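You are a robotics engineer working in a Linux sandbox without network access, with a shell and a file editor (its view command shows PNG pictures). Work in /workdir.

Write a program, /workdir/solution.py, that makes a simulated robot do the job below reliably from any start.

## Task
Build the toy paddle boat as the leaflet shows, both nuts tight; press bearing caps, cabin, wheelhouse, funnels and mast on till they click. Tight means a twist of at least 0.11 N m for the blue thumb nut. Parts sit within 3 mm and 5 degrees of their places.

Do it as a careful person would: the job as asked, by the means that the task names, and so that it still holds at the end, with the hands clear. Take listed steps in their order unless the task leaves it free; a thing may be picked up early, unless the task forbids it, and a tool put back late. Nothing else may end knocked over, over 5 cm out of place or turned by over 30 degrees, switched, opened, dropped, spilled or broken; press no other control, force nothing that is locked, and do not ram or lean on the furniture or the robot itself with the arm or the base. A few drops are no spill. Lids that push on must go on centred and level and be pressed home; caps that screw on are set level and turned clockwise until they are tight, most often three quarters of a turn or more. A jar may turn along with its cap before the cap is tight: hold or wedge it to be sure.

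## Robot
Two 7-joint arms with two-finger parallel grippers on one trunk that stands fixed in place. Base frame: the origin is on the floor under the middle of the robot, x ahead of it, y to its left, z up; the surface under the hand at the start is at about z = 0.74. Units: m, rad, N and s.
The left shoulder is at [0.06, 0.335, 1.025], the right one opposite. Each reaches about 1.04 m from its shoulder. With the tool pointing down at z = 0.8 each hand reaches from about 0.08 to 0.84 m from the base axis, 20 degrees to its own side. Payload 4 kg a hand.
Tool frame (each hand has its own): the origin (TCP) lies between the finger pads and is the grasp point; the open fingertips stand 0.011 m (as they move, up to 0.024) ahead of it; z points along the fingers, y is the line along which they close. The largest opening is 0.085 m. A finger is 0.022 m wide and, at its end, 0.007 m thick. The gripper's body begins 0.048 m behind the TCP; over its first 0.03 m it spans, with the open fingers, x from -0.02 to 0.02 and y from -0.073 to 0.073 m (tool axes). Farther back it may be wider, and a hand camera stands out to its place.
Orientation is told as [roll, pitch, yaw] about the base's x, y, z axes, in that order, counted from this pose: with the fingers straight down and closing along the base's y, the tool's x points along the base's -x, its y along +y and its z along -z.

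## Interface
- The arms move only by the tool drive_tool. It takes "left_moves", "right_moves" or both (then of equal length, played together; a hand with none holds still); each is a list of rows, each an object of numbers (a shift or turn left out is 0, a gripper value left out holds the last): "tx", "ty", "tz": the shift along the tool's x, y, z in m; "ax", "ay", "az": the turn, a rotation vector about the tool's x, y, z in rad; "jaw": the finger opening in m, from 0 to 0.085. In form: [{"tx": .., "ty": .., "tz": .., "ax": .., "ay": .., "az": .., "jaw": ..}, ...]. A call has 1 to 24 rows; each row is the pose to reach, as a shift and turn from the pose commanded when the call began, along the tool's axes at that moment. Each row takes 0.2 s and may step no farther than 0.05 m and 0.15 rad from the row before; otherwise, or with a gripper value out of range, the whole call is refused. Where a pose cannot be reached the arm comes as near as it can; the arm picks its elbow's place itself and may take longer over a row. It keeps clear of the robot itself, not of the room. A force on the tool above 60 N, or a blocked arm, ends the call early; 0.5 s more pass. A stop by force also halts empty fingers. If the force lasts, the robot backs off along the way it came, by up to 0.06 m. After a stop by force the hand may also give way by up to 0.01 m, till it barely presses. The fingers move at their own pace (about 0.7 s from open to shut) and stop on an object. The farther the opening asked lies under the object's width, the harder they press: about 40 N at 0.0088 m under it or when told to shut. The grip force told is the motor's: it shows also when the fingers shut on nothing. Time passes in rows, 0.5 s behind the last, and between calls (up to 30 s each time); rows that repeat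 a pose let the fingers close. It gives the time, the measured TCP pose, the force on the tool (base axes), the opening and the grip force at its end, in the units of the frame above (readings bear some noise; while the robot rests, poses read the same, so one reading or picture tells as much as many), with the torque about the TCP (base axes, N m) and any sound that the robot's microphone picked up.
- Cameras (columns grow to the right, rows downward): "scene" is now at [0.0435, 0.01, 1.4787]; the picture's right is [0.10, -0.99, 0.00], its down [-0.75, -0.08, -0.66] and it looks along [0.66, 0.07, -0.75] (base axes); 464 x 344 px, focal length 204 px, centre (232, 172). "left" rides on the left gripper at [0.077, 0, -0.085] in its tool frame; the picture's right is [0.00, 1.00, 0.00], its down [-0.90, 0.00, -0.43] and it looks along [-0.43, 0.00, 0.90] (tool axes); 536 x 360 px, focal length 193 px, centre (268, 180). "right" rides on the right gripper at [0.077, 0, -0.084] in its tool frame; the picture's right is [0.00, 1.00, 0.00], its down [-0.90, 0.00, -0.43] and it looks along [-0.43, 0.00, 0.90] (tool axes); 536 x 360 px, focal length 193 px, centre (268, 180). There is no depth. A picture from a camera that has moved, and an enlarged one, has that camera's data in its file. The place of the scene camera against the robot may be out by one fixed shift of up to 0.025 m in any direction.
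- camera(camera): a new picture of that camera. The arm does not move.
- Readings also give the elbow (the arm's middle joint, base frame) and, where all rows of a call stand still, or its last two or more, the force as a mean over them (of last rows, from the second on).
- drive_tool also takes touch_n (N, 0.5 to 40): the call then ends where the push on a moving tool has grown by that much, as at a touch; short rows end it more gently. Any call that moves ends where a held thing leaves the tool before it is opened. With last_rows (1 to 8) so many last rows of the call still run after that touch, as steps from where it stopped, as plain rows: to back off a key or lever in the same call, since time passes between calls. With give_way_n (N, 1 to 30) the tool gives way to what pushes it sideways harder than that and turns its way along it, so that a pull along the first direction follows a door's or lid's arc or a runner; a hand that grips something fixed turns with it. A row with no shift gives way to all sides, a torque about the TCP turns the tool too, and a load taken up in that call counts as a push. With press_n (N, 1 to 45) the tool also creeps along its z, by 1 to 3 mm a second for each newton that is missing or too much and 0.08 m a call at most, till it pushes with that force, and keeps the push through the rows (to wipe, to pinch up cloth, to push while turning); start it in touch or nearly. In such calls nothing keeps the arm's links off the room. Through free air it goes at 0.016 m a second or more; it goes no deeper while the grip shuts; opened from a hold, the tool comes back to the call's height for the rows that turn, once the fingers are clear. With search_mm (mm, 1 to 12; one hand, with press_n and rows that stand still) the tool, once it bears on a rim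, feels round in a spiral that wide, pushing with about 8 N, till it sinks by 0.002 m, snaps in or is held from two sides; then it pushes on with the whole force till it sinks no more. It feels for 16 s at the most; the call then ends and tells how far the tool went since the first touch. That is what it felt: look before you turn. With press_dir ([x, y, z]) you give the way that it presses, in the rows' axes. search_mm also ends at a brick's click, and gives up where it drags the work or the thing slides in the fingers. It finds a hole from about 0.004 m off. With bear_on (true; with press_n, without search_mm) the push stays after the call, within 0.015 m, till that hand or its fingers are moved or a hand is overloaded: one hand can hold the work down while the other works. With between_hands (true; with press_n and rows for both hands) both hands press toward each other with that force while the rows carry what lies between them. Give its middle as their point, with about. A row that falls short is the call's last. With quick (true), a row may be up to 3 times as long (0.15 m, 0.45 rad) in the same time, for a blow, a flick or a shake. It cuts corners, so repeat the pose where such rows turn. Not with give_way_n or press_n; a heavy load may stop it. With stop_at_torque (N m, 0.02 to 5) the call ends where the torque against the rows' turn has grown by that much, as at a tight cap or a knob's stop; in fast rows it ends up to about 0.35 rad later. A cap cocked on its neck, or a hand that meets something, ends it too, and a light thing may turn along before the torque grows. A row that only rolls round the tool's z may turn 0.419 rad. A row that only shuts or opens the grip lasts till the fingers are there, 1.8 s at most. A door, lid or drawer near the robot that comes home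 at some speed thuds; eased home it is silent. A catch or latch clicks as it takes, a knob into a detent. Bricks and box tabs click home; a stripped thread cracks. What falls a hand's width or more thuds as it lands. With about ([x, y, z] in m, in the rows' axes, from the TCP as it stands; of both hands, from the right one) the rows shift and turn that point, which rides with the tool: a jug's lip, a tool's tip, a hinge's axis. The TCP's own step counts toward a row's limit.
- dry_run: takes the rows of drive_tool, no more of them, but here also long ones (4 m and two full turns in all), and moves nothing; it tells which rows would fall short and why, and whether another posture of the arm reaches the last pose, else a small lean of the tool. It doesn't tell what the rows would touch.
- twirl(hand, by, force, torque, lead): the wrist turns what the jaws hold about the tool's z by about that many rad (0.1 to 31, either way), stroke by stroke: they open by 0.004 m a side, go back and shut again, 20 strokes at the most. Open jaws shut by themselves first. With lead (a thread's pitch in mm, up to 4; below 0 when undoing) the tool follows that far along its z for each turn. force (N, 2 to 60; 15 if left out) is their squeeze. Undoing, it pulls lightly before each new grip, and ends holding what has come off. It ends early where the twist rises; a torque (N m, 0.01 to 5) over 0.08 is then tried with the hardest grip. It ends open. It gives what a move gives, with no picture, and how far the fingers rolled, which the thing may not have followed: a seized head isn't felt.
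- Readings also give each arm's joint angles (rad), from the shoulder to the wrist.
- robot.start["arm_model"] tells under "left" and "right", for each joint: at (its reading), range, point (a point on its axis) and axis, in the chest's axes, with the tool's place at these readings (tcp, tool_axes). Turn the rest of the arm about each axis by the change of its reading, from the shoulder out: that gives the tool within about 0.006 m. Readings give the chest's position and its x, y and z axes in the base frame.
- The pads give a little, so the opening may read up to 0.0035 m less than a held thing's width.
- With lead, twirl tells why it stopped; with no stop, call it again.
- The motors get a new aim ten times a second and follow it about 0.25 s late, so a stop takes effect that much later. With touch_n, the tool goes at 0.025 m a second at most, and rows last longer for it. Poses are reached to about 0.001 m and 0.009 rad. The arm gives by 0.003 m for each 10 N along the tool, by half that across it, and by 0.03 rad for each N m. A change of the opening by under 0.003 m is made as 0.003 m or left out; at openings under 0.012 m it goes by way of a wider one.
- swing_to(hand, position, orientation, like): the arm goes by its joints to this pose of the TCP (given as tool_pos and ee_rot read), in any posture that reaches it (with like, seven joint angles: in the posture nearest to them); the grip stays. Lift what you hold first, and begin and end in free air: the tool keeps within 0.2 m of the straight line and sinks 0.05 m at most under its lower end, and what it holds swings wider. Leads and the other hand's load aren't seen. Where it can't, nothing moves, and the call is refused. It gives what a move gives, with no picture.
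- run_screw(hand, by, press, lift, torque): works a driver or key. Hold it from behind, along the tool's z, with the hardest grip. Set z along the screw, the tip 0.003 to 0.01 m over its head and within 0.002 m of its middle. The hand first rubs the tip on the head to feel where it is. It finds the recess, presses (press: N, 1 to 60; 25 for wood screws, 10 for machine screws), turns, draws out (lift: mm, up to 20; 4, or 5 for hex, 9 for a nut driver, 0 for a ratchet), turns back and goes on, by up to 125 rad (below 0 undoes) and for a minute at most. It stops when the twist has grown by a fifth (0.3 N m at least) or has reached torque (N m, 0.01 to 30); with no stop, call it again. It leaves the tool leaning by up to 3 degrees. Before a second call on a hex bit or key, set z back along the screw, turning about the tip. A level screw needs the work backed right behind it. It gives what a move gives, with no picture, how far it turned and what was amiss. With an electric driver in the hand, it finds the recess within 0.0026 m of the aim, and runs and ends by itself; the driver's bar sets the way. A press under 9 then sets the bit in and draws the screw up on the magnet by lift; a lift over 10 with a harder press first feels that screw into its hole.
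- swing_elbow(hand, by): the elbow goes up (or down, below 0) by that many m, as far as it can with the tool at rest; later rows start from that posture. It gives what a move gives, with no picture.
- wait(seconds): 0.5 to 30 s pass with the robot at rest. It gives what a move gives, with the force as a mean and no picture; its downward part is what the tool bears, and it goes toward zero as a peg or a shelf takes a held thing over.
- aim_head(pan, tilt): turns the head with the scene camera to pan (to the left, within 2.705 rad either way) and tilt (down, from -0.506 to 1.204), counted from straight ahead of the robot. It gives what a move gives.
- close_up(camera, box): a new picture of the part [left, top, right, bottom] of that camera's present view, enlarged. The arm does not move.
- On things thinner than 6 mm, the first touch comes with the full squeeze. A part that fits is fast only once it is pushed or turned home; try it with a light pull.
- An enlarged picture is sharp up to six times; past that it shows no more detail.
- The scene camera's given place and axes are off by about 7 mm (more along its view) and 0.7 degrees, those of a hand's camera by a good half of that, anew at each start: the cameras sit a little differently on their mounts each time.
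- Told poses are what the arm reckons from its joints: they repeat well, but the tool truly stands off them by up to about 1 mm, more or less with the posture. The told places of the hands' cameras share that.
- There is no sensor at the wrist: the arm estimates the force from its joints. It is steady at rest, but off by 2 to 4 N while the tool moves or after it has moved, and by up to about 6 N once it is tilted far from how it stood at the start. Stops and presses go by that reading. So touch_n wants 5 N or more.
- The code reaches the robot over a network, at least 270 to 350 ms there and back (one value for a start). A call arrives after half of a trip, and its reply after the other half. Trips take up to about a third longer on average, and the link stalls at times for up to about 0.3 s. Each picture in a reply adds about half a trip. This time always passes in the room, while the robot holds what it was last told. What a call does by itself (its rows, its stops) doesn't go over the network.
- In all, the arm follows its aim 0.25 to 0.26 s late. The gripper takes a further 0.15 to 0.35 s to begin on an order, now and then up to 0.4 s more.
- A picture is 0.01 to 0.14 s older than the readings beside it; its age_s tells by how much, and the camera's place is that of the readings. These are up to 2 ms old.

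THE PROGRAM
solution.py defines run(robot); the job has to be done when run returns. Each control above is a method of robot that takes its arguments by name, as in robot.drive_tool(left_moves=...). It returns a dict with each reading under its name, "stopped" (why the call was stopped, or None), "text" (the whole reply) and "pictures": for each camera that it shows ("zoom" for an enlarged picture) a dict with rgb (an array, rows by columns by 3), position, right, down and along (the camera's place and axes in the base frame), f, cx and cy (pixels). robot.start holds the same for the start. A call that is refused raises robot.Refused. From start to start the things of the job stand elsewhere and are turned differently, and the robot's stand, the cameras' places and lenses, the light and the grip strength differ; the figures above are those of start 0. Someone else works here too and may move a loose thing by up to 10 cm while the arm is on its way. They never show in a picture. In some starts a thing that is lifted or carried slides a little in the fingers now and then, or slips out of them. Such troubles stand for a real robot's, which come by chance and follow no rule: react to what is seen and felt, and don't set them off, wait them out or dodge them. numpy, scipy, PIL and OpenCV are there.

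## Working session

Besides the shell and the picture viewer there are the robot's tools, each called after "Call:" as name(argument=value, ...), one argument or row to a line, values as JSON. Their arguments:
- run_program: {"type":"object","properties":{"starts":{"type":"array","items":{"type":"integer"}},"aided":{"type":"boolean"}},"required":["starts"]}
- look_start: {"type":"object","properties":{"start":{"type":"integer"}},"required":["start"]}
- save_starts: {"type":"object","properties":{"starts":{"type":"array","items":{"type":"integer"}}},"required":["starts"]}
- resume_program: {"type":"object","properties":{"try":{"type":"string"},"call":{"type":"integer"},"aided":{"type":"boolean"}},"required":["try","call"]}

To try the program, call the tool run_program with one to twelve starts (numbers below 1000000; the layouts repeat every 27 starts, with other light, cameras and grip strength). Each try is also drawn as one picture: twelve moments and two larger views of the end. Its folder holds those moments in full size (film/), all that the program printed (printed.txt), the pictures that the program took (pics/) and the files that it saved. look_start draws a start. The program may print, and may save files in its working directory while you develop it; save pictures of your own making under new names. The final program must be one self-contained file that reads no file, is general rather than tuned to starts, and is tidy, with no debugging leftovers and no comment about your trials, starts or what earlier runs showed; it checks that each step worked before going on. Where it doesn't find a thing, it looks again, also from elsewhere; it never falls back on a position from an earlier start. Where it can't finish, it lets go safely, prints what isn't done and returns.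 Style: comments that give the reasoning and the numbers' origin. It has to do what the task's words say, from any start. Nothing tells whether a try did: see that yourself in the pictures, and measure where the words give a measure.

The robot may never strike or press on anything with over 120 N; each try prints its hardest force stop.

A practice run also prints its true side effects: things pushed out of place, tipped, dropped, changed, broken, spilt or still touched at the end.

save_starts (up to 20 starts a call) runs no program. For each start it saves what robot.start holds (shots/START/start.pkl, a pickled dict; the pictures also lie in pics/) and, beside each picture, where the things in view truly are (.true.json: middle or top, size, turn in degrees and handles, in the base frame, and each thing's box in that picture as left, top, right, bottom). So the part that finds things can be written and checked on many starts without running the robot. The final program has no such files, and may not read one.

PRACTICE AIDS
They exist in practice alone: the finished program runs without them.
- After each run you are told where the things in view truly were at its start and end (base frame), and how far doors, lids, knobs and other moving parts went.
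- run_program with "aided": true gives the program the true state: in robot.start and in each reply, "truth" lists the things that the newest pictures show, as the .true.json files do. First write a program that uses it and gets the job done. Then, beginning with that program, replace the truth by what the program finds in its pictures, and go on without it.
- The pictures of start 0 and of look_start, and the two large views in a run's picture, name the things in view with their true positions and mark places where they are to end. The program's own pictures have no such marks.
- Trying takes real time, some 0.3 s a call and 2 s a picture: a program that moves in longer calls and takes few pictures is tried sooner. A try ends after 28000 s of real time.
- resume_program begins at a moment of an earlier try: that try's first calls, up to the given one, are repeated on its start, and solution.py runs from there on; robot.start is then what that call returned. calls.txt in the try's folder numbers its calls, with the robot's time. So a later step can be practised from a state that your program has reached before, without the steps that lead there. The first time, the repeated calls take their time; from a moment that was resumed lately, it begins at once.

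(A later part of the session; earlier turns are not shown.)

```bash
cd /workdir; cat src/45_stray.py src/50_hand.py
```

```text
# ---------------------------------------------------------------- finding a part that has fallen

def oddness(picture, kind, things, hiders):
    """How much each pixel looks like a piece of this kind that no known thing accounts for."""
    bare, seen = 255, picture.paints
    expected = np.full(seen.shape, bare, np.uint8)
    points = np.vstack([apply(t.T, t.shape.skin[:, :3]) for t in things] + [picture.eye - UP])
    paints = np.concatenate([t.shape.skin[:, 6] for t in things] + [[bare]])
    pixels, scale = np.rint(picture.project(points)).astype(int), picture.f / (picture.eye[2] - TABLE_Z - 30)
    for k in np.argsort(-norm(points[:-1] - picture.eye)):      # far to near, so that the near covers the far
        cv2.circle(expected, pixels[k].tolist(), int(2.3 * scale + 1), int(paints[k]), -1)

    def near(mask):
        return cv2.dilate(mask.astype(np.uint8), np.ones((int(5 * scale) | 1,) * 2, np.uint8)) > 0

    if kind == "weight":    # no paint of its own: edges on the bare table, or a hole in the hull's red
        step = np.sqrt(picture.slopes(max(0.7 * scale, 0.8))[..., ::2].sum(2))
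        odd = (step > 25) & ~near(expected != bare) | (seen != RED) & ~near(expected != RED)
    else:
        odd = np.zeros(seen.shape, bool)
        # Glare passes for white and shade for black, so these count only where there is no other paint.
        for paint in set(SHAPES[kind].skin[:, 6]) - {ANY, WHITE, BLACK} or [KINDS[kind].paint]:
            odd |= (seen == paint) & ~near(np.isin(expected, (paint, STEEL, ANY)))
    coarse = np.stack(np.meshgrid(*(np.arange(2, n, 4) for n in picture.size)), -1)
    ground = picture.on_level(coarse.reshape(-1, 2), TABLE_Z)
    blind = ((ground[:, :2] < WORK_AREA[0] + 4) | (ground[:, :2] > WORK_AREA[1])).any(1)
    for hider in hiders:
        blind |= hider.hides(ground, picture.eye, margin=3.0)
    odd &= cv2.resize(blind.reshape(coarse.shape[:2]).astype(np.uint8), picture.size) == 0
    return cv2.GaussianBlur(odd.astype(np.float32), (0, 0), 0.2 * np.ptp(SHAPES[kind].cloud, axis=0).mean() * scale)


def odd_places(views):
    """Places worth a close look, likeliest first, from (picture, oddness) pairs."""
    peaks = []
    for picture, heat in views:
        v, u = np.nonzero((heat > 0.1) & (heat == cv2.dilate(heat, np.ones((15, 15), np.uint8))))
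        peaks += zip(heat[v, u], picture.on_level(np.column_stack([u, v]), TABLE_Z + 20))
    places = []
    for _, place in sorted(peaks, key=lambda peak: -peak[0]):
        if all(norm(place - other) > 40 for other in places):
            places.append(place)
    return places


def odd_middle(views, place):
    """The point near a place, on the table or on the boat, where the views' odd patches cross."""
    points = place + grid((54, 3), (54, 3), (54, 3)) + (0, 0, 38)
    votes = sum(np.sqrt(cv2.remap(heat, picture.project(points).astype(np.float32).reshape(37, -1, 2), None,
                                  cv2.INTER_LINEAR)).ravel() for picture, heat in views)
    return points[votes > 0.97 * votes.max()].mean(0) if votes.max() > 0 else place


def attitudes(period, step):
    """Turns that cover every way a part can lie, about step (rad) apart."""
    turns = []
    for lean in np.linspace(0, np.pi, 2 * round(np.pi / 2 / step) + 1):
        for heading in np.linspace(0, 2 * np.pi, max(1, round(2 * np.pi * np.sin(lean) / step)), False):
            for spin in np.linspace(0, period, 2 * round(period / step / 2), False) if period else [0]:
                turns.append(flat(yaw=heading) @ pose(turn=(0, lean, 0)) @ flat(yaw=spin))
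    return turns


def evidence(shape, T, views):
    """What the pictures' edges say for a pose: each edge point that shows counts for or against it.

    A sum, not a mean, so that holes and seams tell one face of a part from another.
    """
    total = 0.0
    for picture, blockers in views:
        _, pixels, normals = picture.edges(shape, T, blockers)
        if len(pixels):
            strength, offsets = picture.profiles(pixels, normals, 4)
            faint = (strength * (np.abs(offsets) < 1.6)).max(1)
            total += (faint / (faint + 3) - 0.4).sum()
    return total


def sight(kind, middle, views):
    """The part that lies any way round at about this point, from (picture, blockers) views."""
    shape, period = MARKED_CAP if kind == "cap" else SHAPES[kind], KINDS[kind].period
    coarse = max(2.5, norm(shape.cloud - shape.middle).max() / 10)
    nudges = [pose(turn=turn) for turn in grid((0.14, 0.13), (0.14, 0.13), (0.14 * bool(period), 0.13))]

    def rank(T, turns, reach, step):
        """T turned about the part's middle in these ways and shifted to suit the edges, best first."""
        ranked = []
        for R in turns:
            P, shifts = T @ pose(shape.middle) @ R @ pose(-shape.middle), grid(*[(reach, step)] * 3)
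            sunk = TABLE_Z - apply(P, shape.cloud)[:, 2].min()
            shifts[:, 2] += max(0, sunk)
            shifts = shifts[shifts[:, 2] > sunk - 1 - step]
            scores = sum(edge_match(shape, P, shifts, picture, [], step) for picture, _ in views)
            ranked.append((scores.max(), shifted(P, shifts[scores.argmax()])))
        return [P for _, P in sorted(ranked, key=lambda r: -r[0])]

    def snap(T, capture):
        guess = Guess(T, [3, 3, 3, 0.15, 0.15, 0.15 if period else 1e-4], T[:3, :3])
        return guess.moved(align([(shape, *view) for view in views], guess, T, capture)[0])

    def polish(T, rough=True):
        if rough:
            T = snap(rank(T, nudges, coarse * (1 if period else 2), coarse / 2.5)[0], coarse / 1.5)
        T = snap(T, 0.6)
        scores = [likeness(SHAPES[kind], None, T, *view, share=0.25) for view in views]
        thing = Thing(kind, SHAPES[kind], T, np.mean([s for s in scores if s is not None] or [0]))
        note("   pose", thing.score, evidence(shape, T, views), np.degrees(np.arccos(T[2, 2])), apply(T, shape.middle))
        return np.sqrt(thing.score) * evidence(shape, T, views), thing

    poses = rank(pose(middle - shape.middle - 4 * UP), attitudes(period, 0.39 if period else 0.26), 4 * coarse, coarse)
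    # Other things' edges mislead the coarse ranking, so many of its poses get a second opinion.
    second = sorted((snap(T, coarse / 1.5) for T in poses[:120]), key=lambda T: -evidence(shape, T, views))
    best = max(map(polish, poses[:10] + second[:8]), key=lambda b: b[0])
    # Boxes and drums have nearly the same outline after a quarter or a half turn.
    for reach, most in ((3 * coarse, 12), (0, 6)):
        poses = rank(best[1].T, attitudes(period, np.pi / 2), reach, coarse / 2.5)
        best = max([best] + [polish(T, reach > 0) for T in poses[:most]], key=lambda b: b[0])
    thing = best[1]
    gap = thing.points[:, 2].min() - TABLE_Z
    if gap < 2.6:       # heights are good to some 2 mm here; the hull's floor is at 4
        thing.T = shifted(thing.T, -gap * UP)
    return thing


def upright(kind, up):
    """Whether a part stands as it did in the kit when this direction of its own points up."""
    if kind == "wheel":
        return abs(up[1]) < 0.2
    return (abs(up[2]) if kind in ("weight", "float", "ring") else up[2]) > 0.98


def standing(thing):
    """The thing in a level pose, if it stands upright on the table; else None."""
    if not upright(thing.kind, thing.T[2, :3]) or thing.points[:, 2].min() > TABLE_Z + 1:
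        return None
    level = flat(yaw=np.arctan2(-thing.T[0, 1], thing.T[1, 1]))
    at = apply(thing.T, thing.shape.middle) - apply(level, thing.shape.middle)
    return Thing(thing.kind, thing.shape, shifted(level, (at[0], at[1], TABLE_Z)), thing.score)


# ---------------------------------------------------------------- hands

class Trouble(Exception):
    """A step did not work out."""


def tool_pose(at, yaw, tilt=0.0):
    """A tool pointing down with its camera towards yaw; tilt swings the fingers that way too."""
    return flat(*at, yaw) @ pose(turn=(0, -tilt, 0)) @ pose(turn=(np.pi, 0, 0))


class Hand:
    """One arm with its gripper and camera. Every move starts from the measured pose."""
    LEAN = 0.15

    def __init__(self, robot, side):
        self.robot, self.side = robot, side
        self.sign = 1 if side == "left" else -1
        model = robot.start["arm_model"][side]
        joints = np.array(model["point"]) * 1000 + np.array(robot.start["chest position"]) * 1000
        self.shoulder = joints[1]
        self.upper_arm, self.forearm = norm(joints[3] - joints[1]), norm(joints[5] - joints[3])
        self.wrist_back = 1000 * norm(np.subtract(model["point"][5], model["tcp"]))
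        self.roll_sign = np.sign(np.dot(model["axis"][6], np.array(model["tool_axes"])[:, 2]))
        self.sound = ""             # all that was heard during this hand's moves
        self.read(robot.start)
        told = robot.start["pictures"][side]
        camera = pose(np.array(told["position"]) * 1000)
        camera[:3, :3] = Rotation.from_matrix(np.array([told[k] for k in ("right", "down", "along")]).T).as_matrix()
        self.mount = inv(self.T) @ camera
        self.lens = {k: told[k] for k in ("f", "cx", "cy")}
        self.frame = np.array(told["rgb"].shape[1::-1])
        self.table_tint = None      # the table's colour as this camera sees it
        self.load = None            # the part in the fingers
        self.home = None            # the tool's pose when it took that part
        self.tried = []             # poses for taking and putting that the present step has used

    def read(self, reply):
        side = self.side
        self.T = pose(np.array(reply[side + "_tool_pos"]) * 1000)
        self.T[:3, :3] = Rotation.from_euler("xyz", reply[side + "_ee_rot"]).as_matrix() @ np.diag([-1, 1, -1])
        self.aim = self.T
        self.width = reply[side + "_width"] * 1000
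        self.squeeze = reply[side + "_grasp_force"]
        self.joints = np.array(reply[side + "_joint angles"])
        self.stopped = reply["stopped"]
        self.sound += str(reply.get("heard", ""))

    @property
    def at(self):
        return self.T[:3, 3]

    @property
    def clicked(self):
        return "snap" in self.sound or "click" in self.sound

    def to_wrist(self, T):
        return T[:3, 3] - self.wrist_back * T[:3, 2] - self.shoulder

    def spare_reach(self, T):
        """How much farther the arm could stretch with the tool at T."""
        return self.upper_arm + self.forearm - norm(self.to_wrist(T))

    def wrist_angles(self, T):
        """Twist, bend and roll of the last three joints, to some 0.3 rad, with the tool at T and the elbow up."""
        way = self.to_wrist(T)
        cosine = (way @ way + self.forearm ** 2 - self.upper_arm ** 2) / (2 * norm(way) * self.forearm)
        pitch = np.arccos(way[2] / norm(way)) + np.arccos(np.clip(cosine, -1, 1))
        out = unit(way * (1, 1, 0))
        along, over = np.sin(pitch) * out + np.cos(pitch) * UP, np.cos(pitch) * out - np.sin(pitch) * UP
        R = np.array([over, (-out[1], out[0], 0), along]) @ T[:3, :3]
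        return np.arctan2(R[1, 2], R[0, 2]), np.arccos(np.clip(R[2, 2], -1, 1)), np.arctan2(-R[2, 1], R[2, 0])

    def manages(self, T):
        """Whether T keeps the joints off their stops and the wrist off its straight pose, where it turns over."""
        twist, bend, roll = self.wrist_angles(T)
        return 0 < self.spare_reach(T) < 400 and abs(twist) < 1.7 and 0.2 < bend < 1.95 and abs(roll) < 2.7

    def within_reach(self, T):
        """T, drawn back level towards the shoulder as far as the arm needs."""
        back = unit((self.shoulder - T[:3, 3]) * (1, 1, 0))
        return next((P for P in (shifted(T, d * back) for d in range(0, 200, 3)) if self.spare_reach(P) > 6), T)

    def outward(self, T):
        """The heading from the shoulder to T: with the camera that way the last joint is mid-range."""
        return np.arctan2(*(T[:3, 3] - self.shoulder)[1::-1])

    def drive(self, poses, jaw=None, **options):
        """One drive_tool call through these poses."""
        rows = []
        for T in poses:
            step = inv(self.aim) @ T
            values = np.r_[step[:3, 3] / 1000, turn_of(step)]
            rows.append(dict(zip(("tx", "ty", "tz", "ax", "ay", "az"), values.tolist())))
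            if jaw is not None:
                rows[-1]["jaw"] = float(np.clip(jaw, 0, 85)) / 1000
        self.read(self.robot.drive_tool(**{self.side + "_moves": rows}, **options))
        # Rows count from the commanded pose, which isn't told. The tool lands within some 0.4 mm
        # of it, so after a plain move the last row tells more about it than the reading does.
        miss = inv(poses[-1]) @ self.T
        if not self.stopped and "press_n" not in options and norm(miss[:3, 3]) < 1.8 and norm(turn_of(miss)) < 0.012:
            self.aim = poses[-1] @ pose(0.4 * miss[:3, 3], 0.4 * turn_of(miss))

    def line(self, T, step, start=None):
        """Poses along the straight way to T, step (mm) and at most 0.14 rad apart.

        The wrist rolls whichever way round keeps its last joint off the stop.
        """
        start = self.aim if start is None else start
        way = inv(start) @ T
        quat = Rotation.from_matrix(way[:3, :3]).as_quat()
        roll = wrap(2 * np.arctan2(quat[2], quat[3]))
        lean = turn_of(way @ pose(turn=(0, 0, -roll)))
        if abs(self.roll_sign * self.joints[6] + roll - self.wrist_angles(T)[2]) > np.pi and abs(roll) > 0.5:
            roll -= 2 * np.pi * np.sign(roll)
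        count = int(np.ceil(max(norm(way[:3, 3]) / step, np.hypot(roll, norm(lean)) / 0.14, 1)))
        return [start @ pose(way[:3, 3] * s, lean * s) @ pose(turn=(0, 0, roll * s))
                for s in np.arange(1, count + 1) / count]

    def move(self, T, jaw=None, step=40.0, **options):
        """Go straight to T; raises Trouble if the tool does not get there."""
        for _ in range(8):
            poses = self.line(T, step)
            self.drive(poses[:20] + [T] * (len(poses) <= 20), jaw, **options)
            if self.stopped:
                raise Trouble(f"the {self.side} hand was stopped: {self.stopped}")
            if norm(self.at - T[:3, 3]) < 2.5 and norm(turn_of(inv(self.T) @ T)) < 0.02:
                return
        raise Trouble(f"the {self.side} hand can't reach {np.round(T[:3, 3])}")

    def swing(self, T):
        """Go to T by the joints, into the plain posture with the elbow up."""
        angles = Rotation.from_matrix(T[:3, :3] @ np.diag([-1, 1, -1])).as_euler("xyz")
        self.read(self.robot.swing_to(hand=self.side, position=(T[:3, 3] / 1000).tolist(),
                                      orientation=angles.tolist(), like=[0, 0.4, 0, 1.5, 0, 1.1, 0]))

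    def rise(self, height):
        self.move(self.within_reach(shifted(self.T, (0, 0, height))))

    def creep(self, T, force, step=1.5):
        """Ease straight to T; True if the tool touched something before it got there."""
        poses = self.line(T, step)
        while poses:
            self.drive(poses[:22] + [T] * (len(poses) <= 22), touch_n=force)
            if self.stopped:
                return True
            poses = poses[22:]
        return False

    def set_jaw(self, width):
        aim = self.aim
        self.drive([aim] * 3, width)
        self.aim = aim

    def press(self, force, rows=6, **options):
        """Push down with this force.

        An outstretched arm that is pushed straight down slides outwards, so the push leans in.
        """
        way = unit(-UP - self.LEAN * unit((self.at - self.shoulder) * (1, 1, 0)))
        self.drive([self.aim] * rows, press_n=force, press_dir=(way @ self.aim[:3, :3]).tolist(), **options)

    def look(self, points=None, most=6.0):
        """A picture; with points, the largest close-up that holds them all."""
        if points is None:
            data = self.robot.camera(camera=self.side)["pictures"][self.side]
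        else:
            q = apply(inv(self.T @ self.mount), points)
            pixels = q[:, :2] / np.maximum(q[:, 2:], 1.0) * self.lens["f"] + [self.lens["cx"], self.lens["cy"]]
            low, high = np.clip(pixels.min(0), 0, self.frame), np.clip(pixels.max(0), 0, self.frame)
            size = self.frame * np.clip(((high - low + 8) / self.frame).max(), 1 / most, 0.98)
            corner = np.clip((low + high - size) / 2, 0, self.frame - size)
            box = np.rint(np.r_[corner, corner + size]).astype(int).tolist()
            data = self.robot.close_up(camera=self.side, box=box)["pictures"]["zoom"]
        return Picture(data, self.T @ self.mount, self.T, self.width, self.table_tint)

    def calibrate(self):
        """Find where the camera really sits by looking at the hand's own finger pads.

        The told mount is several millimetres off; the pads, wide open and nearly shut, give it
        to about 0.1 mm at the fingertips, which is where it matters.
        """
        pads = pads_shape(self.width)
        wide = self.look(apply(self.T, pads.edges[:, :3]), most=2.0)
        coarse = hunt(pads, [self.T], grid((14, 1.4), (14, 1.4), (14, 1.4)), wide, [], 1.4)
        guess = Guess(self.T, [6, 6, 6, 0.012, 0.012, 0.012])
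        step = align([(pads, wide, [])], guess, coarse, capture=1.5)[0]
        self.mount = inv(guess.moved(step)) @ self.T @ self.mount
        pictures = []
        for width, sides in ((85, (-1, 1)), (25, (0,))):
            self.set_jaw(width)
            points = pads_shape(self.width).edges[:, :3]
            for side in sides:
                picture = self.look(apply(self.T, points[points[:, 1] * side >= 0]))
                picture.camera, picture.eye = self.mount, self.mount[:3, 3]     # work in the tool frame
                pictures.append(picture)
        guess = Guess(np.eye(4), [2, 2, 2, 0.012, 0.012, 0.012])
        # The narrow opening may be a step or two of its 0.4 mm reading off what the picture shows.
        fits = [align([(pads_shape(p.width + slack * (p.width < 50)), p, []) for p in pictures], guess, guess.T, 0.8)
                for slack in (0, -0.4, 0.4, -0.8, 0.8)]
        step, _, support = next((fit for fit in fits if fit[2] > 0.85), max(fits, key=lambda fit: fit[2]))
        self.mount = inv(guess.moved(step)) @ self.mount
        return support
```

```bash
cd /workdir; cat src/60_plan.py
```

```text
# ---------------------------------------------------------------- choosing a grip

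# width: between the pads; turns: headings of the tool against the part (0 and pi close across
# it); point: the point of the part that is held; low: how far over the part's underside the
# fingertips end; ahead: offsets of the pads towards the camera
Grip = namedtuple("Grip", "width turns point low ahead", defaults=[(0.0,)])
ROUND, ACROSS, ALONG = tuple(np.arange(24) * np.pi / 12), (0.0, np.pi), (np.pi / 2, -np.pi / 2)
GRIPS = {
    "weight": [Grip(24.0, ROUND, (0, 0, 15), 9)],                               # over the 6 mm pocket
    "float": [Grip(35.7, ACROSS, (0, 0, 20), 12), Grip(41.8, ALONG, (0, 0, 21), 15)],
    "wheel": [Grip(48.4, ACROSS, (0, 0, 47), 41)],                              # over the arms' pegs
    "cap": [Grip(29.8, ALONG, (0, 0, 7), 2.5, (-4.5, 4.5))],                    # off-centre, to miss the wheel
    "deck": [Grip(61.9, ALONG, (BLOCK_X, 0, 9), 4.8), Grip(45.9, ACROSS, (BLOCK_X + 8, 0, 9), 4.8)],
    "nut": [Grip(21.6, ROUND, (0, 0, 9), 4)],
    "purple sailor": [Grip(17.4, ROUND, (0, 0, 8), 3)],
    "green sailor": [Grip(17.4, ROUND, (0, 0, 8), 3)],
    "ring": [Grip(34.0, ROUND, (0, 0, 5), 1.7)],
    "cabin": [Grip(51.9, ACROSS, (0, 0, 22), 12), Grip(67.9, ALONG, (0, 0, 27), 21)],
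    "wheelhouse": [Grip(37.9, ACROSS, (0, 0, 26), 17), Grip(31.9, ALONG, (1, 0, 26), 17)],      # by its roof
    "funnel": [Grip(20.8, ROUND, (0, 0, 34), 27)],                              # by its band
    "mast": [Grip(18.2, ROUND, (0, 0, 5), 1.7)],
}
# To slide the boat, by how far it is built: a side wall, the deck's block or the cabin.
BOAT_GRIPS = {
    "hull": [Grip(2.9, ACROSS, (-45, y, 31), 24) for y in (-46.5, 46.5)],
    "deck": [Grip(45.9, ACROSS, (BLOCK_X, 0, RIM + 9), RIM + 4.8)],
    "cabin": [Grip(51.9, ACROSS, (BLOCK_X, 0, RIM + 31), RIM + 24)],
}
TILTS = (0.0, 0.15, 0.3, 0.45, 0.6)
Plan = namedtuple("Plan", "cost hand thing grip opening take put")      # take, put: the tool against the part


def grip_pose(grip, turn, tilt=0.0, ahead=0.0):
    """The tool's pose in the part's frame."""
    # The pad's lowest point is on its 4.8 mm corner, 6.2 mm off its middle line.
    tips = 4.8 + (grip.point[2] - grip.low - 4.8 - 6.2 * abs(np.sin(tilt))) / np.cos(tilt)
    T = tool_pose(np.add(grip.point, (ahead * np.cos(turn), ahead * np.sin(turn), 0)), turn, tilt)
    return T @ pose((0, 0, tips - tip_ahead(grip.width)))


def clearance(T, width, points, most=10.0):
    """The gap between the hand at T and the nearest of these points."""
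    q = apply(inv(T), points)
    boxes = gripper_boxes(width)
    q = q[((q > boxes[:, 0].min(0) - most) & (q < boxes[:, 1].max(0) + most)).all(1)].astype(np.float32)
    for low, high in boxes.astype(np.float32):
        most = norm(np.maximum(np.maximum(low - q, q - high), 0)).min(initial=most)
    return most


def hand_points(T, width):
    """Points all through the hand at T, for the other hand to keep clear of."""
    share = grid((1, 0.5), (1, 0.5), (1, 0.5)) / 2 + 0.5
    return apply(T, np.vstack([low + share * (high - low) for low, high in gripper_boxes(width)]))


def strain(hand, T):
    """How awkward a pose is for an arm; infinite if it is out of its range."""
    spare = min(hand.spare_reach(T), hand.spare_reach(shifted(T, (0, 0, 70))))
    if spare < 8 or not hand.manages(T):
        return np.inf
    # What may have caused a mishap is not worth trying in just the same way.
    repeats = sum(norm(P[:3, 3] - T[:3, 3]) < 15 and norm(turn_of(inv(P) @ T)) < 0.4 for P in hand.tried)
    return max(0, 60 - spare) / 12 + hand.wrist_angles(T)[2] ** 2 / 2 + 4 * repeats


def stance_cost(hand, T, width, points, leaflet):
    """What speaks against coming straight down to T with the jaws this far open."""
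    cost = strain(hand, T)
    if np.isfinite(cost):
        points = points[points[:, 2] > hand_points(T, width)[:, 2].min() - 1.0]
        gap = min(clearance(shifted(T, (0, 0, up)), width, points) for up in (0, 20))
        gap = min([gap] + [clearance(shifted(T, (0, 0, up)), width, leaflet, 20) - 8 for up in (0, 70)])
        cost += np.inf if gap < 1.0 else 12 / gap
    return cost


def plan_move(hands, thing, goal, table, grips=None):
    """The easiest way for one hand to take a thing and set it at the goal pose, or None."""
    others = table.points(but=thing)
    ends = [(T, others[norm(others[:, :2] - T[:2, 3]) < 170]) for T in (thing.T, goal)]
    leaflet, period = table.leaflet.points, KINDS[thing.kind].period
    best = None
    for tilt, hand, (choice, grip) in product(TILTS, hands, enumerate(grips or GRIPS[thing.kind])):
        for ahead, (room, penalty) in product(grip.ahead, ((12, 0), (6, 3))):
            base = 6 * tilt + penalty + 0.5 * choice
            if best and base >= best.cost:
                continue
            holds = [grip_pose(grip, turn, tilt, ahead) for turn in grip.turns]
            take, put = (np.array([stance_cost(hand, T @ hold, grip.width + extra, points, leaflet) for hold in holds])
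                         for (T, points), extra in zip(ends, (room, 5)))
            costs = base + take[:, None] + put
            if period > np.pi:      # only a part that looks the same when turned may be put down turned
                costs[~np.eye(len(holds), dtype=bool)] = np.inf
            i, j = np.unravel_index(costs.argmin(), costs.shape)
            if costs[i, j] < (best.cost if best else np.inf):
                best = Plan(costs[i, j], hand, thing, grip, grip.width + room, holds[i], holds[j])
    return best


# Any way to pinch a part that lies anyhow: the axis along which the jaws close, the width there,
# the point held, and how far along each axis that point may be moved off.
Pinch = namedtuple("Pinch", "axis width point slack", defaults=[(0, 0, 0)])
PINCHES = {
    "weight": [Pinch(1, 24.0, (0, 0, 10), (0, 0, 6)), Pinch(2, 20.0, (0, 0, 10))],
    "float": [Pinch(axis, width, (0, 0, 14), (14, 11, 8)) for axis, width in enumerate((41.8, 35.7, 27.6))],
    "wheel": [Pinch(1, 48.4, (0, 0, 48))] + [Pinch(0, 53.8, (0, y, 26.6)) for y in (-22, 22)],
    "cap": [Pinch(axis, width, (0, 0, 6), (9, 0, 0)) for axis, width in enumerate((29.8, 11.8, 11.8))],
    "deck": [Pinch(0, 61.9, (BLOCK_X, 0, 9)), Pinch(1, 45.9, (BLOCK_X, 0, 9))],
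    "nut": [Pinch(1, 21.6, (0, 0, 9)), Pinch(2, 18.0, (0, 0, 9))],
    "purple sailor": [Pinch(1, 17.4, (0, 0, 13)), Pinch(2, 35.5, (0, 0, 17.7))],
    "green sailor": [Pinch(1, 17.4, (0, 0, 13)), Pinch(2, 35.5, (0, 0, 17.7))],
    "ring": [Pinch(1, 34.0, (0, 0, 5)), Pinch(2, 9.9, (0, 0, 5))],
    "cabin": [Pinch(axis, width, (0, 0, 19), (24, 17, 9)) for axis, width in enumerate((67.9, 51.9))],
    "wheelhouse": [Pinch(axis, width, (1, 0, 24), (9, 12, 0)) for axis, width in enumerate((31.9, 37.9))],
    "funnel": [Pinch(1, 18.8, (0, 0, 15), (0, 0, 10)), Pinch(1, 20.8, (0, 0, 33)), Pinch(2, 37.9, (0, 0, 19))],
    "mast": [Pinch(1, 7.7, (0, 0, 25.5)), Pinch(1, 18.2, (0, 0, 6))],
}
# Close to the table the camera stops the tool at a tilt of -0.57 and the wrist at 1.25. That
# is just enough to turn a part by a quarter between taking it and setting it down.
STEEP_TILTS = (0.0, 0.3, -0.3, 0.6, -0.45, 1.12, 1.25, -0.55, 1.02)


def spun_level(thing):
    """A round part's pose, spun about its axis so that its x lies level; the wheel's z ends up."""
    shape, up = thing.shape, thing.T[2, :3]
    if thing.kind == "wheel":
        return thing.T @ pose(shape.middle, (0, np.arctan2(up[0], up[2]), 0)) @ pose(-shape.middle)
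    return thing.T if KINDS[thing.kind].period else thing.T @ flat(yaw=np.arctan2(-up[0], up[1]))


def pinch_holds(thing):
    """Each way to hold a part and to rest it after: pinch, tool in the part's frame, side up, tilt then."""
    up, cloud = thing.T[2, :3], thing.shape.cloud
    # Among other things, a part may be within reach only near its upper end.
    rises = [np.multiply(p.slack, np.clip(2 * up, -1, 1)) * (np.arange(3) != p.axis) for p in PINCHES[thing.kind]]
    higher = [p._replace(point=p.point + rise) for p, rise in zip(PINCHES[thing.kind], rises) if norm(rise) > 3]
    for pinch in PINCHES[thing.kind] + higher:
        spins = ACROSS if KINDS[thing.kind].period or pinch.axis == 2 else ROUND
        for spin, tilt, (deep, ahead) in product(spins, STEEP_TILTS, ((7, 0), (2, 0), (5, 6), (5, -6))):
            y = np.eye(3)[2] * np.cos(spin) if pinch.axis == 2 else flat(yaw=spin)[:3, pinch.axis]
            if abs(y @ up) > 0.5:
                continue
            z = unit((y @ up) * y - up)
            hold = pose(pinch.point)
            hold[:3, :3] = np.column_stack([np.cross(y, z), y, z])
            hold = hold @ pose(turn=(0, tilt, 0)) @ pose((ahead, 0, deep - tip_ahead(pinch.width)))
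            side = np.eye(3)[0 if pinch.axis == 2 else 2]
            for rest in (side, -side, np.cross(y, side), np.cross(side, y)):
                rest_tilt = np.arctan2(hold[:3, 0] @ rest, -hold[:3, 2] @ rest)
                if not min(STEEP_TILTS) - 0.04 < rest_tilt < max(STEEP_TILTS) + 0.04:
                    continue
                T = hold
                for normal, floor in ((up, TABLE_Z - thing.at[2]), (rest, (cloud @ rest).min())):
                    lack = floor + 1.2 - (hand_points(T, pinch.width) @ normal).min()
                    T = shifted(T, max(lack, 0) * unit(normal - (normal @ y) * y))
                x, _, z = apply(inv(T), pinch.point)
                bite = min(tip_ahead(pinch.width) - z, 11 - abs(x))     # how far the pads cover the point
                if bite > (-2.5 if thing.kind == "cap" else 1.5):       # the cap's flat ends hold at a corner
                    yield pinch, T, rest, rest_tilt, bite


def plan_rescues(hands, thing, table):
    """Plans, best first, to bring a part to a free place and nearer to upright; each with its pose there."""
    thing.T = spun_level(thing)
    shape, leaflet = thing.shape, table.leaflet.points
    others = table.points(but=thing)
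    around = np.vstack([others[norm(others - thing.at) < 300], thing.points])
    takes = []
    for pinch, hold, rest, rest_tilt, bite in pinch_holds(thing):
        # Each quarter turn that is still to do costs more than any awkward pose.
        base = 0 if upright(thing.kind, rest) else 40 if rest[2] > -0.5 else 80
        for hand, (room, penalty) in product(hands, ((12, 0), (6, 3))):
            cost = stance_cost(hand, thing.T @ hold, pinch.width + room, around, leaflet)
            if np.isfinite(cost):
                cost += base + penalty + max(0, 6 - bite) + norm(pinch.point - shape.middle) / 4
                cost += 2 * abs(rest_tilt) + 3 * norm((thing.T @ hold)[:2, 2])
                takes.append((cost, hand, pinch, room, hold, rest, rest_tilt))
    # Free places near the robot's middle, where both hands reach, but a roll away from the edge.
    radius = norm(shape.cloud - shape.middle).max()
    places = grid((130, 20), (440, 20)) + (WORK_AREA[0, 0] + 185 + radius / 2, 40, 0)
    nearest = cKDTree(np.vstack([others, leaflet])[:, :2]).query
    room = nearest(places[:, :2])[0] - min(radius, 55)
    price = norm(places - (WORK_AREA[0, 0], 0, 0)) / 60 + 150 / np.clip(room, 1, 70)
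    order = np.argsort(price)[:80:4]
    for cost, hand, pinch, extra, hold, rest, rest_tilt in sorted(takes, key=lambda take: take[0])[:60:2]:
        best = (np.inf, None)
        for yaw in ROUND:
            R = tool_pose((0, 0, 0), yaw, rest_tilt) @ inv(hold)
            R = shifted(R, (*-apply(R, shape.middle)[:2], TABLE_Z - apply(R, shape.cloud)[:, 2].min()))
            for k in order:
                T = shifted(R, places[k])
                total = price[k] + strain(hand, T @ hold)
                if thing.kind == "wheel":               # if it rolls, then along the table's edge
                    total += 10 * abs(T[1, 1])
                if not upright(thing.kind, rest):       # it should lie so that the next turn is easy
                    top = np.arctan2(*T[1::-1, 1 if thing.kind == "wheel" else 2])
                    total += min(strain(each, tool_pose(T[:3, 3], top + turn, tilt))
                                 for each in hands for turn, tilt in ((0, -0.45), (np.pi, 1.12)))
                if total < best[0] and nearest(apply(T, shape.cloud[::9])[:, :2])[0].min() > 12:
                    total += stance_cost(hand, T @ hold, pinch.width + 20, others, leaflet)
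                    best = min(best, (total, T), key=lambda b: b[0])
        if best[1] is not None:
            yield Plan(cost + best[0], hand, thing, pinch, pinch.width + extra, hold, hold), best[1]


def stud_reach(hands, T):
    """The reach that the left and the right arm have to spare straight over the stud on their side."""
    studs = sorted(apply(T, [(x, 0, 70) for x in STUDS]), key=lambda p: -p[1])
    return np.array([hand.spare_reach(pose(stud, (np.pi, 0, 0))) for hand, stud in zip(hands, studs)])


def plan_berth(hands, boat, table, leave):
    """Where to slide the boat, along a free way, so that its studs are in easy reach and it is off these points."""
    others = np.vstack([table.points(but=boat)[::7], table.leaflet.points])
    others = others[(norm(others[:, :2] - boat.at[:2]) < 380) & (others[:, 2] < TABLE_Z + 80)]
    low, high = boat.shape.cloud[:, :2].min(0), boat.shape.cloud[:, :2].max(0)

    def slid(step):
        return shifted(boat.T, (step[0], step[1], 0)) @ flat(yaw=step[2])

    def gaps(step, points):
        q = apply(inv(slid(step)), points)[:, :2]
        return norm(np.maximum(np.maximum(low - q, q - high), 0))

    def cost(step):
        short = np.maximum(60 - stud_reach(hands, slid(step)), 0)
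        near = 40 - gaps(step, leave).min(initial=40)
        return (short ** 2).sum() / 40 + 3 * near + 0.05 * norm(step[:2]) + 15 * abs(step[2])

    least, best = np.minimum(15, gaps(np.zeros(3), others) - 1), (np.inf, boat.T)
    for price, step in sorted(((cost(s), s) for s in grid((150, 10), (100, 10), (0.46, 0.15))), key=lambda c: c[0]):
        if price > best[0]:
            break
        way = np.array([gaps(share * step, others) for share in np.linspace(0.2, 1, 5)])
        if (way > least).all() and apply(slid(step), PLAN @ np.eye(2, 3))[:, 0].min() > WORK_AREA[0, 0] + 20:
            best = min(best, (price + 40 - way[-1].min(initial=40), slid(step)), key=lambda b: b[0])
    return best[1]
```

```bash
cd /workdir; sed -n 1,330p src/70_build.py
```

```text
# ---------------------------------------------------------------- building

# The leaflet's steps: the part, the part it goes on, its place in that one's frame, how far it
# slides over its peg or into its pocket, and how it is fastened.
Step = namedtuple("Step", "kind on place travel fit")
STEPS = [
    Step("weight", "hull", flat(4.6, 22, FLOOR), 6, "set"),
    Step("weight", "hull", flat(4.6, -22, FLOOR), 6, "set"),
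    Step("float", "hull", flat(-45.5, 0, FLOOR), 7, "set"),
    Step("wheel", "hull", flat(AXLE_X, 0, 31 - 26.6), 10, "set"),
    Step("cap", "hull", flat(AXLE_X, ARM_Y, 37.8), 5.5, "click"),
    Step("cap", "hull", flat(AXLE_X, -ARM_Y, 37.8), 5.5, "click"),
    Step("deck", "hull", flat(0, 0, RIM), 16, "set"),
    Step("nut", "deck", flat(STUDS[0], 0, DECK_TOP), 12.5, "screw"),
    Step("nut", "deck", flat(STUDS[1], 0, DECK_TOP), 12.5, "screw"),
    Step("purple sailor", "deck", flat(15.5, 31, DECK_TOP), 8, "set"),
    Step("green sailor", "deck", flat(15.5, -31, DECK_TOP), 8, "set"),
    Step("ring", "deck", flat(72.7, 0, DECK_TOP), 11, "set"),
    Step("cabin", "deck", flat(BLOCK_X, 0, DECK_TOP), 10, "click"),
    Step("wheelhouse", "cabin", flat(17, 0, CABIN_TOP), 8, "click"),
    Step("funnel", "cabin", flat(-21.2, 14.1, CABIN_TOP), 9, "click"),
    Step("funnel", "cabin", flat(-21.2, -14.1, CABIN_TOP), 9, "click"),
    Step("mast", "wheelhouse", flat(-3, 0, 27), 8, "click"),
]
REST = {"set": 0.0, "click": 1.5, "screw": 6.0}     # how far over its place a part lies till it is fastened
PITCH = 1.0     # the nuts go down their 6 mm in six turns
TIGHT = 0.2     # N m: the 0.11 asked for, and a margin for the wrist's estimate


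class Builder:
    def __init__(self, robot):
        self.robot = robot
        self.hands = [Hand(robot, "left"), Hand(robot, "right")]
        self.table = None
        self.fitted = [("hull", np.eye(4))]     # kind and place in the boat's frame
        self.thread_left = 0.0                  # how far the latest nut still has to go down

    def other(self, hand):
        return self.hands[hand.sign > 0]

    # ------------------------------------------------------------ looking round

    def get_ready(self):
        """Calibrate both cameras and find the leaflet, the hull and the deck."""
        views = []
        for hand in self.hands:
            told = hand.mount
            for y in (260, 340, 180):       # each gives the fingers another background
                hand.mount = told
                hand.move(tool_pose((700, y * hand.sign, 1030), 0, 0.55), jaw=85)
                if hand.calibrate() > 0.7:
                    break
            else:
                raise Trouble(f"the {hand.side} camera doesn't show its fingers")
            hand.set_jaw(85)
            views.append(hand.look())
        self.table = Table(find_leaflet(views))
        for hand, view in zip(self.hands, views):
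            self.table.update(view, ("hull", "deck"))
            hand.table_tint = view.table_tint
            self.park(hand)
        self.survey()

    def missing(self, kinds):
        return [kind for kind in kinds if len(self.table.of_kind(kind)) < self.table.left[kind]]

    def survey(self, kinds=KINDS):
        """Look the table over, strip by strip, till these kinds have all been found; gives the views."""
        if not self.missing(kinds): return []  # dev
        left, right = self.hands
        views = []
        for hand, y, strips in ((left, 330, (370,)), (left, 120, (130,)), (right, -90, (-280, -60)),
                                (right, -330, (-280, -60)), (left, 400, (130, 480)), (left, 100, (370,))):
            if not self.missing(kinds):
                break
            self.use(hand)
            self.travel(hand, tool_pose((600, y, 1110), 0, 0.28), jaw=85)
            self.table.update(hand.look(), self.missing(("hull", "deck")))
            for strip, x in product(strips, (625, 835)):
                picture = hand.look([(x - 125, strip - 190, TABLE_Z), (x + 125, strip + 190, TABLE_Z)])
                self.table.update(picture)
                views.append((picture, self.hiders(hand, picture) + [self.table.leaflet.body]))
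        note("survey", self.missing(KINDS), " ".join("%s:%.2f(%d,%d)" % (t.kind[:6], t.score, *t.at[:2]) for t in self.table.things))
        return views

    def find(self, kind):
        self.survey(["hull", kind])
        if not self.table.of_kind(kind):
            raise Trouble(f"the {kind} is not to be seen")
        return self.table.of_kind(kind)

    @property
    def boat(self):
        if self.missing(["hull"]):
            raise Trouble("the hull is not to be seen")
        return self.table.of_kind("hull")[0]

    def place_of(self, step):
        """Where a step's part belongs, in the boat's frame."""
        return next(T for kind, T in self.fitted if kind == step.on) @ step.place

    def hiders(self, hand, picture):
        """Both hands and the held part, as things that block a picture."""
        other = self.other(hand)
        more = Shape().add(gripper_shape(other.width), other.T)
        if hand.load:
            more.add(hand.load.shape, hand.T @ hand.load.T, solids_only=True)
        return [picture.hand, more]

    def locate_boat(self, hand):
        """Measure the boat's pose afresh; it shifts a little with every push."""
        boat = self.boat
        picture = hand.look(boat.points)
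        blockers = self.hiders(hand, picture)
        starts = (boat.T, settle(boat.shape, 2 * np.pi, boat.T, picture, blockers, 8))
        seen = max((refine(boat.shape, Guess(T, (2, 2, 0.3, 0.002, 0.002, 0.02)), picture, blockers) for T in starts),
                   key=lambda guess: guess.support)
        note("boat", seen.support, seen.at, yaw_of(seen.T), seen.at - boat.at, turn_of(seen.T)[:2] * 1000)
        trace(picture, boat.shape, seen.T, blockers)
        if seen.support < 0.55:
            raise Trouble("the boat is not where it was")
        boat.T = flat(*seen.at[:2], TABLE_Z, yaw_of(seen.T))

    def locate_fitted(self, hand, picture, kind, place, spread):
        """Fit one of the boat's parts in a picture, starting from its place on the boat."""
        rest = Shape()
        for other, T in self.fitted:
            if other != kind or norm(T[:3, 3] - place[:3, 3]) > 10:
                rest.add(SHAPES[other], self.boat.T @ T, solids_only=True)
        blockers = self.hiders(hand, picture) + [rest]
        guess = Guess(self.boat.T @ place, spread[:5] + (spread[5] if KINDS[kind].period else 1e-4,))
        start = hunt(SHAPES[kind], [guess.T], grid(*((2 * s, 0.7) for s in spread[:3])), picture, blockers, 0.7)
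        seen = refine(SHAPES[kind], guess, picture, blockers, start)
        note("fitted", kind, seen.support, seen.at - guess.at, turn_of(seen.T @ inv(guess.T)) * 1000)
        trace(picture, SHAPES[kind], seen.T, blockers)
        return seen

    # ------------------------------------------------------------ moving

    def park(self, hand):
        T = tool_pose((520, 430 * hand.sign, 1010), 0, 0.1)
        if hand.joints[5] < 0:      # the wrist has turned over; only a swing by the joints brings it back
            hand.move(shifted(hand.T, (min(0, 560 - hand.at[0]), 0, max(0, T[2, 3] - hand.at[2]))))
            hand.swing(T)
        elif hand.at[1] * hand.sign < 420 or hand.at[0] > 540:
            self.travel(hand, T)

    def use(self, hand):
        """Get the other hand out of this one's way."""
        self.park(self.other(hand))

    def travel(self, hand, T, jaw=None):
        """Go up, over whatever stands on the way, and down to T."""
        points, leaflet = self.table.points(), self.table.leaflet.points
        for detour in (False, True):
            # The detour leads upright past the near side, clear of the leaflet and easy on the wrist.
            ends = [hand.T, T]
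            ends[1:1] = [tool_pose((min(P[0, 3], 640), *P[1:3, 3]), yaw_of(P)) for P in ends] * detour
            # How far the hand reaches out sideways and below the TCP: a steep one has its wrist or camera low.
            steep = any(not -0.1 < P[2, 0] < 0.6 or abs(P[2, 1]) > 0.3 for P in ends)
            radius, hang = (330, 70) if steep else (125, 27)
            if hand.load:
                hang = max(hang, *(P[2, 3] - apply(P, hand.load.points)[:, 2].min() for P in ends))
            way = np.vstack([np.linspace(a[:2, 3], b[:2, 3], 20) for a, b in zip(ends, ends[1:])])
            level = points[cKDTree(way).query(points[:, :2])[0] < radius, 2].max(initial=TABLE_Z) + hang + 14
            stops = [hand.within_reach(shifted(P, (0, 0, max(0, level - P[2, 3])))) for P in ends]
            if detour or all(hand.manages(P) and clearance(P, 85, leaflet, 20) > 8
                             for P in hand.line(stops[-1], 30, stops[0])):
                break
        if hand.at[2] < level - 3:
            hand.move(stops[0])
        for P in stops[1:]:
            hand.move(P, jaw)
        if stops[-1][2, 3] > T[2, 3] + 1:
            hand.move(T)

    def over_boat(self, hand, T):
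        """T, raised till the hand and its load clear the boat wherever that stands."""
        lowest = apply(T, hand.load.points)[:, 2].min() if hand.load else T[2, 3] - 27
        return hand.within_reach(shifted(T, (0, 0, max(30, self.boat.points[:, 2].max() + 14 - lowest))))

    def hold_boat(self, hand, spots, busy):
        """Bear down on one of these spots of the boat, well clear of the other hand's poses."""
        points, leaflet = self.table.points(), self.table.leaflet.points
        busy = np.vstack([hand_points(T, 45) for T in busy])

        def cost(T):
            gap = min(clearance(shifted(T, (0, 0, up)), 0, busy, 60) for up in (0, 40, 80))
            return stance_cost(hand, T, 0, points, leaflet) + 4 * norm(T[:2, 2]) + 200 / gap if gap > 12 else np.inf

        T = min((self.boat.T @ grip_pose(Grip(0, None, (x, y, z + 5), z + 3), turn, tilt)
                 for (x, y, z), turn, tilt in product(spots, ROUND, TILTS[::2])), key=cost)
        note("hold", hand.side, cost(T), apply(inv(self.boat.T), T[:3, 3]), "yaw", yaw_of(T), "tilt", norm(T[:2, 2]))
        if not np.isfinite(cost(T)):
            raise Trouble(f"the {hand.side} hand finds no room to hold the boat")
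        self.travel(hand, shifted(T, (0, 0, 60)), jaw=0)
        hand.move(shifted(T, (0, 0, 4)))
        if not hand.creep(shifted(T, (0, 0, -9)), 5) or hand.at[2] > T[2, 3] + 1:
            raise Trouble("the holding hand did not land on the boat")
        hand.press(20, bear_on=True)

    def unhold(self, hand):
        hand.rise(70)
        self.park(hand)

    # ------------------------------------------------------------ taking a part

    def inspect(self, hand, thing):
        """Look round a thing from close by; False if it or a neighbour has been moved."""
        before = [t for t in self.table.things if norm(t.at - thing.at) < 110]
        self.table.update(hand.look(thing.at + grid((110, 110), (110, 110))))
        after = [t for t in self.table.things if norm(t.at - thing.at) < 100]
        if thing not in after or any(all(norm(t.at - b.at) > 5 for b in before) for t in after):
            note("changed", thing.kind, thing in after, [(t.kind, round(float(t.score), 2), t.at[:2].round().tolist()) for t in after if t not in before])
            return False
        picture = hand.look(thing.points)
        blockers = self.table.blockers(picture, thing.at, [t for t in self.table.things if t is not thing])
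        seen = []
        # Front and back of the cabin and the wheelhouse differ only in white pegs on white roofs.
        for turn in (0, np.pi) if thing.kind in ("cabin", "wheelhouse") else (0,):
            T = settle(thing.shape, KINDS[thing.kind].period, thing.T @ flat(yaw=turn), picture, blockers, 4)
            _, pixels, normals = picture.edges(thing.shape, T, blockers)
            strength, offsets = picture.profiles(pixels, normals, 3)
            faint = (strength * (np.abs(offsets) < 1.5)).max(1)
            seen.append(((faint / (faint + 2)).mean(), T))
        note("inspect", thing.kind, [(round(float(s), 3), T[:3, 3] - thing.at, round(float(yaw_of(T)), 2)) for s, T in seen])
        heading, thing.T = yaw_of(thing.T), max(seen, key=lambda s: s[0])[1]
        trace(picture, thing.shape, thing.T, blockers)
        return abs(wrap(yaw_of(thing.T) - heading)) < 0.2

    def grasp(self, plan):
        """From over a thing, come down and close the fingers on it."""
        hand, thing, grip = plan.hand, plan.thing, plan.grip
        T = thing.T @ plan.take
        hand.tried.append(T)
        points = self.table.points()
        top = points[norm(points[:, :2] - T[:2, 3]) < grip.width / 2 + 30, 2].max()
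        hand.move(shifted(T, (0, 0, max(top + 5 - hand_points(T, grip.width)[:, 2].min(), 5))), plan.opening)
        # On top of a part the fingers would stop 8 mm short or more; a later touch is the table's.
        if hand.creep(T, 7, step=4) and hand.at[2] > T[2, 3] + 6:
            raise Trouble(f"the fingers met something on their way down to the {thing.kind}")
        hand.set_jaw(max(grip.width - 11, 0))
        if not -3 < hand.width - grip.width < 2 or hand.squeeze < 8:
            raise Trouble(f"the fingers did not close on the {thing.kind}")

    def lift_off(self, plan):
        """Grasp a part, which from then on goes with the hand."""
        hand, thing = plan.hand, plan.thing
        self.grasp(plan)
        self.table.things.remove(thing)
        held = inv(hand.T) @ thing.T
        held[1, 3] = inv(plan.take)[1, 3]       # the jaws centre it; the table still tells its height
        hand.load, hand.home = Thing(thing.kind, thing.shape, held), hand.T

    def take(self, kind, goal):
        """Pick up a part of this kind so that it can be set at the goal; gives the hand."""
        for _ in range(8):
            things = self.find(kind)
            plans = [plan_move(self.hands, thing, goal(), self.table) for thing in things]
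            plan = min(filter(None, plans), key=lambda p: p.cost, default=None)
            if not plan:
                self.bring_out(things[0])
                continue
            hand, thing = plan.hand, plan.thing
            note("plan", kind, hand.side, plan.cost, plan.grip.width, plan.opening, "tilt", norm(plan.take[:2, 2]), "yaw", yaw_of(thing.T @ plan.take), yaw_of(goal() @ plan.put))
            self.use(hand)
            self.travel(hand, shifted(thing.T @ plan.take, (0, 0, 70)), jaw=max(plan.opening, 60))
            if not self.inspect(hand, thing):
                continue
            self.lift_off(plan)
            hand.tried.append(goal() @ plan.put)
            load, eye = apply(hand.T, hand.load.points), (hand.T @ hand.mount)[:3, 3]
            if np.any([t.body.hides(load[::5], eye) for t in self.table.things], 0).mean() > 0.3:
                hand.move(self.over_boat(hand, hand.T))     # a neighbour hides it down here
            self.measure_load(hand, hand.look(self.near_load(hand)), lifted=False)
            # From here on the part counts as held the way it is to be put down.
            hand.load.T = hand.load.T @ plan.take @ inv(plan.put)
            return hand
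        raise Trouble(f"the {kind} can't be taken")

    def near_load(self, hand, room=7):
        points = apply(hand.T, hand.load.points)
        return np.vstack([points + room, points - room])

    def measure_load(self, hand, picture, lifted):
        """Fit the held part's pose. Till it is lifted, the table keeps it level and tells its height."""
        load = hand.load
        axes = flat(yaw=yaw_of(hand.T))[:3, :3]     # along the heading, the jaws and the vertical
        spin = (0.004 if lifted else 0.015) if KINDS[load.kind].period else 1e-4
        T = hand.T @ load.T
        blockers = self.table.blockers(picture, T[:3, 3], self.table.things)
        spread = (0.2, 0.15, 0.6) if lifted else (1.0, 0.4, 0.15)
        seen = refine(load.shape, Guess(T, spread + (0.004, 0.004, spin), axes), picture, blockers)
        note("load", load.kind, seen.support, (seen.at - T[:3, 3]) @ axes, turn_of(seen.T @ inv(T)) @ axes * 1000, np.sqrt(np.diag(seen.cov))[:3])
        # It may have slid along the pads or swivelled between them, if that fits clearly better.
        pads = hand.T @ pose((0, 0, tip_ahead(hand.width) - 6))
        for swivel in (0, 6) if lifted else (0,):
            if seen.support > 0.7:
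                break
            poses = [pads @ pose(turn=(0, 0.05 * k, 0)) @ inv(pads) @ T for k in range(-swivel, swivel + 1)]
            start = hunt(load.shape, poses, grid((8, 0.8), (0, 1), (8 * lifted, 0.8)) @ axes.T, picture, blockers, 0.8)
            spread = (2, 0.3, 1 if lifted else 0.15, 0.004, 0.05 if swivel else 0.004, spin)
            slid = refine(load.shape, Guess(start, spread, axes), picture, blockers)
            note("slid", load.kind, swivel, slid.support, (slid.at - T[:3, 3]) @ axes, turn_of(slid.T @ inv(T)) @ axes * 1000)
            seen = slid if slid.support > seen.support + 0.15 else seen
        trace(picture, load.shape, seen.T, blockers)
        if seen.support < 0.45:
            raise Trouble(f"the {load.kind} is not in the fingers as it should be")
        load.T = inv(hand.T) @ seen.T

    def let_go(self, hand, room=5):
        hand.set_jaw(hand.width + room)
        hand.load = None
        hand.rise(45)

    def set_down(self, hand, T, room=5):
        """Put the held part down on the table, which it meets with the tool at about T."""
        self.travel(hand, shifted(T, (0, 0, 12)))
        hand.creep(shifted(T, (0, 0, -4)), 5)
        self.let_go(hand, room)

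    def shift_boat(self, leave=np.zeros((0, 3))):
        """Slide the boat off these points, or else nearer if an upright hand can hardly reach a stud."""
        boat = self.find("hull")[0]
        reach = stud_reach(self.hands, boat.T).min()
        note("spare", stud_reach(self.hands, boat.T))
        if reach > 35 and not len(leave):
            return
```

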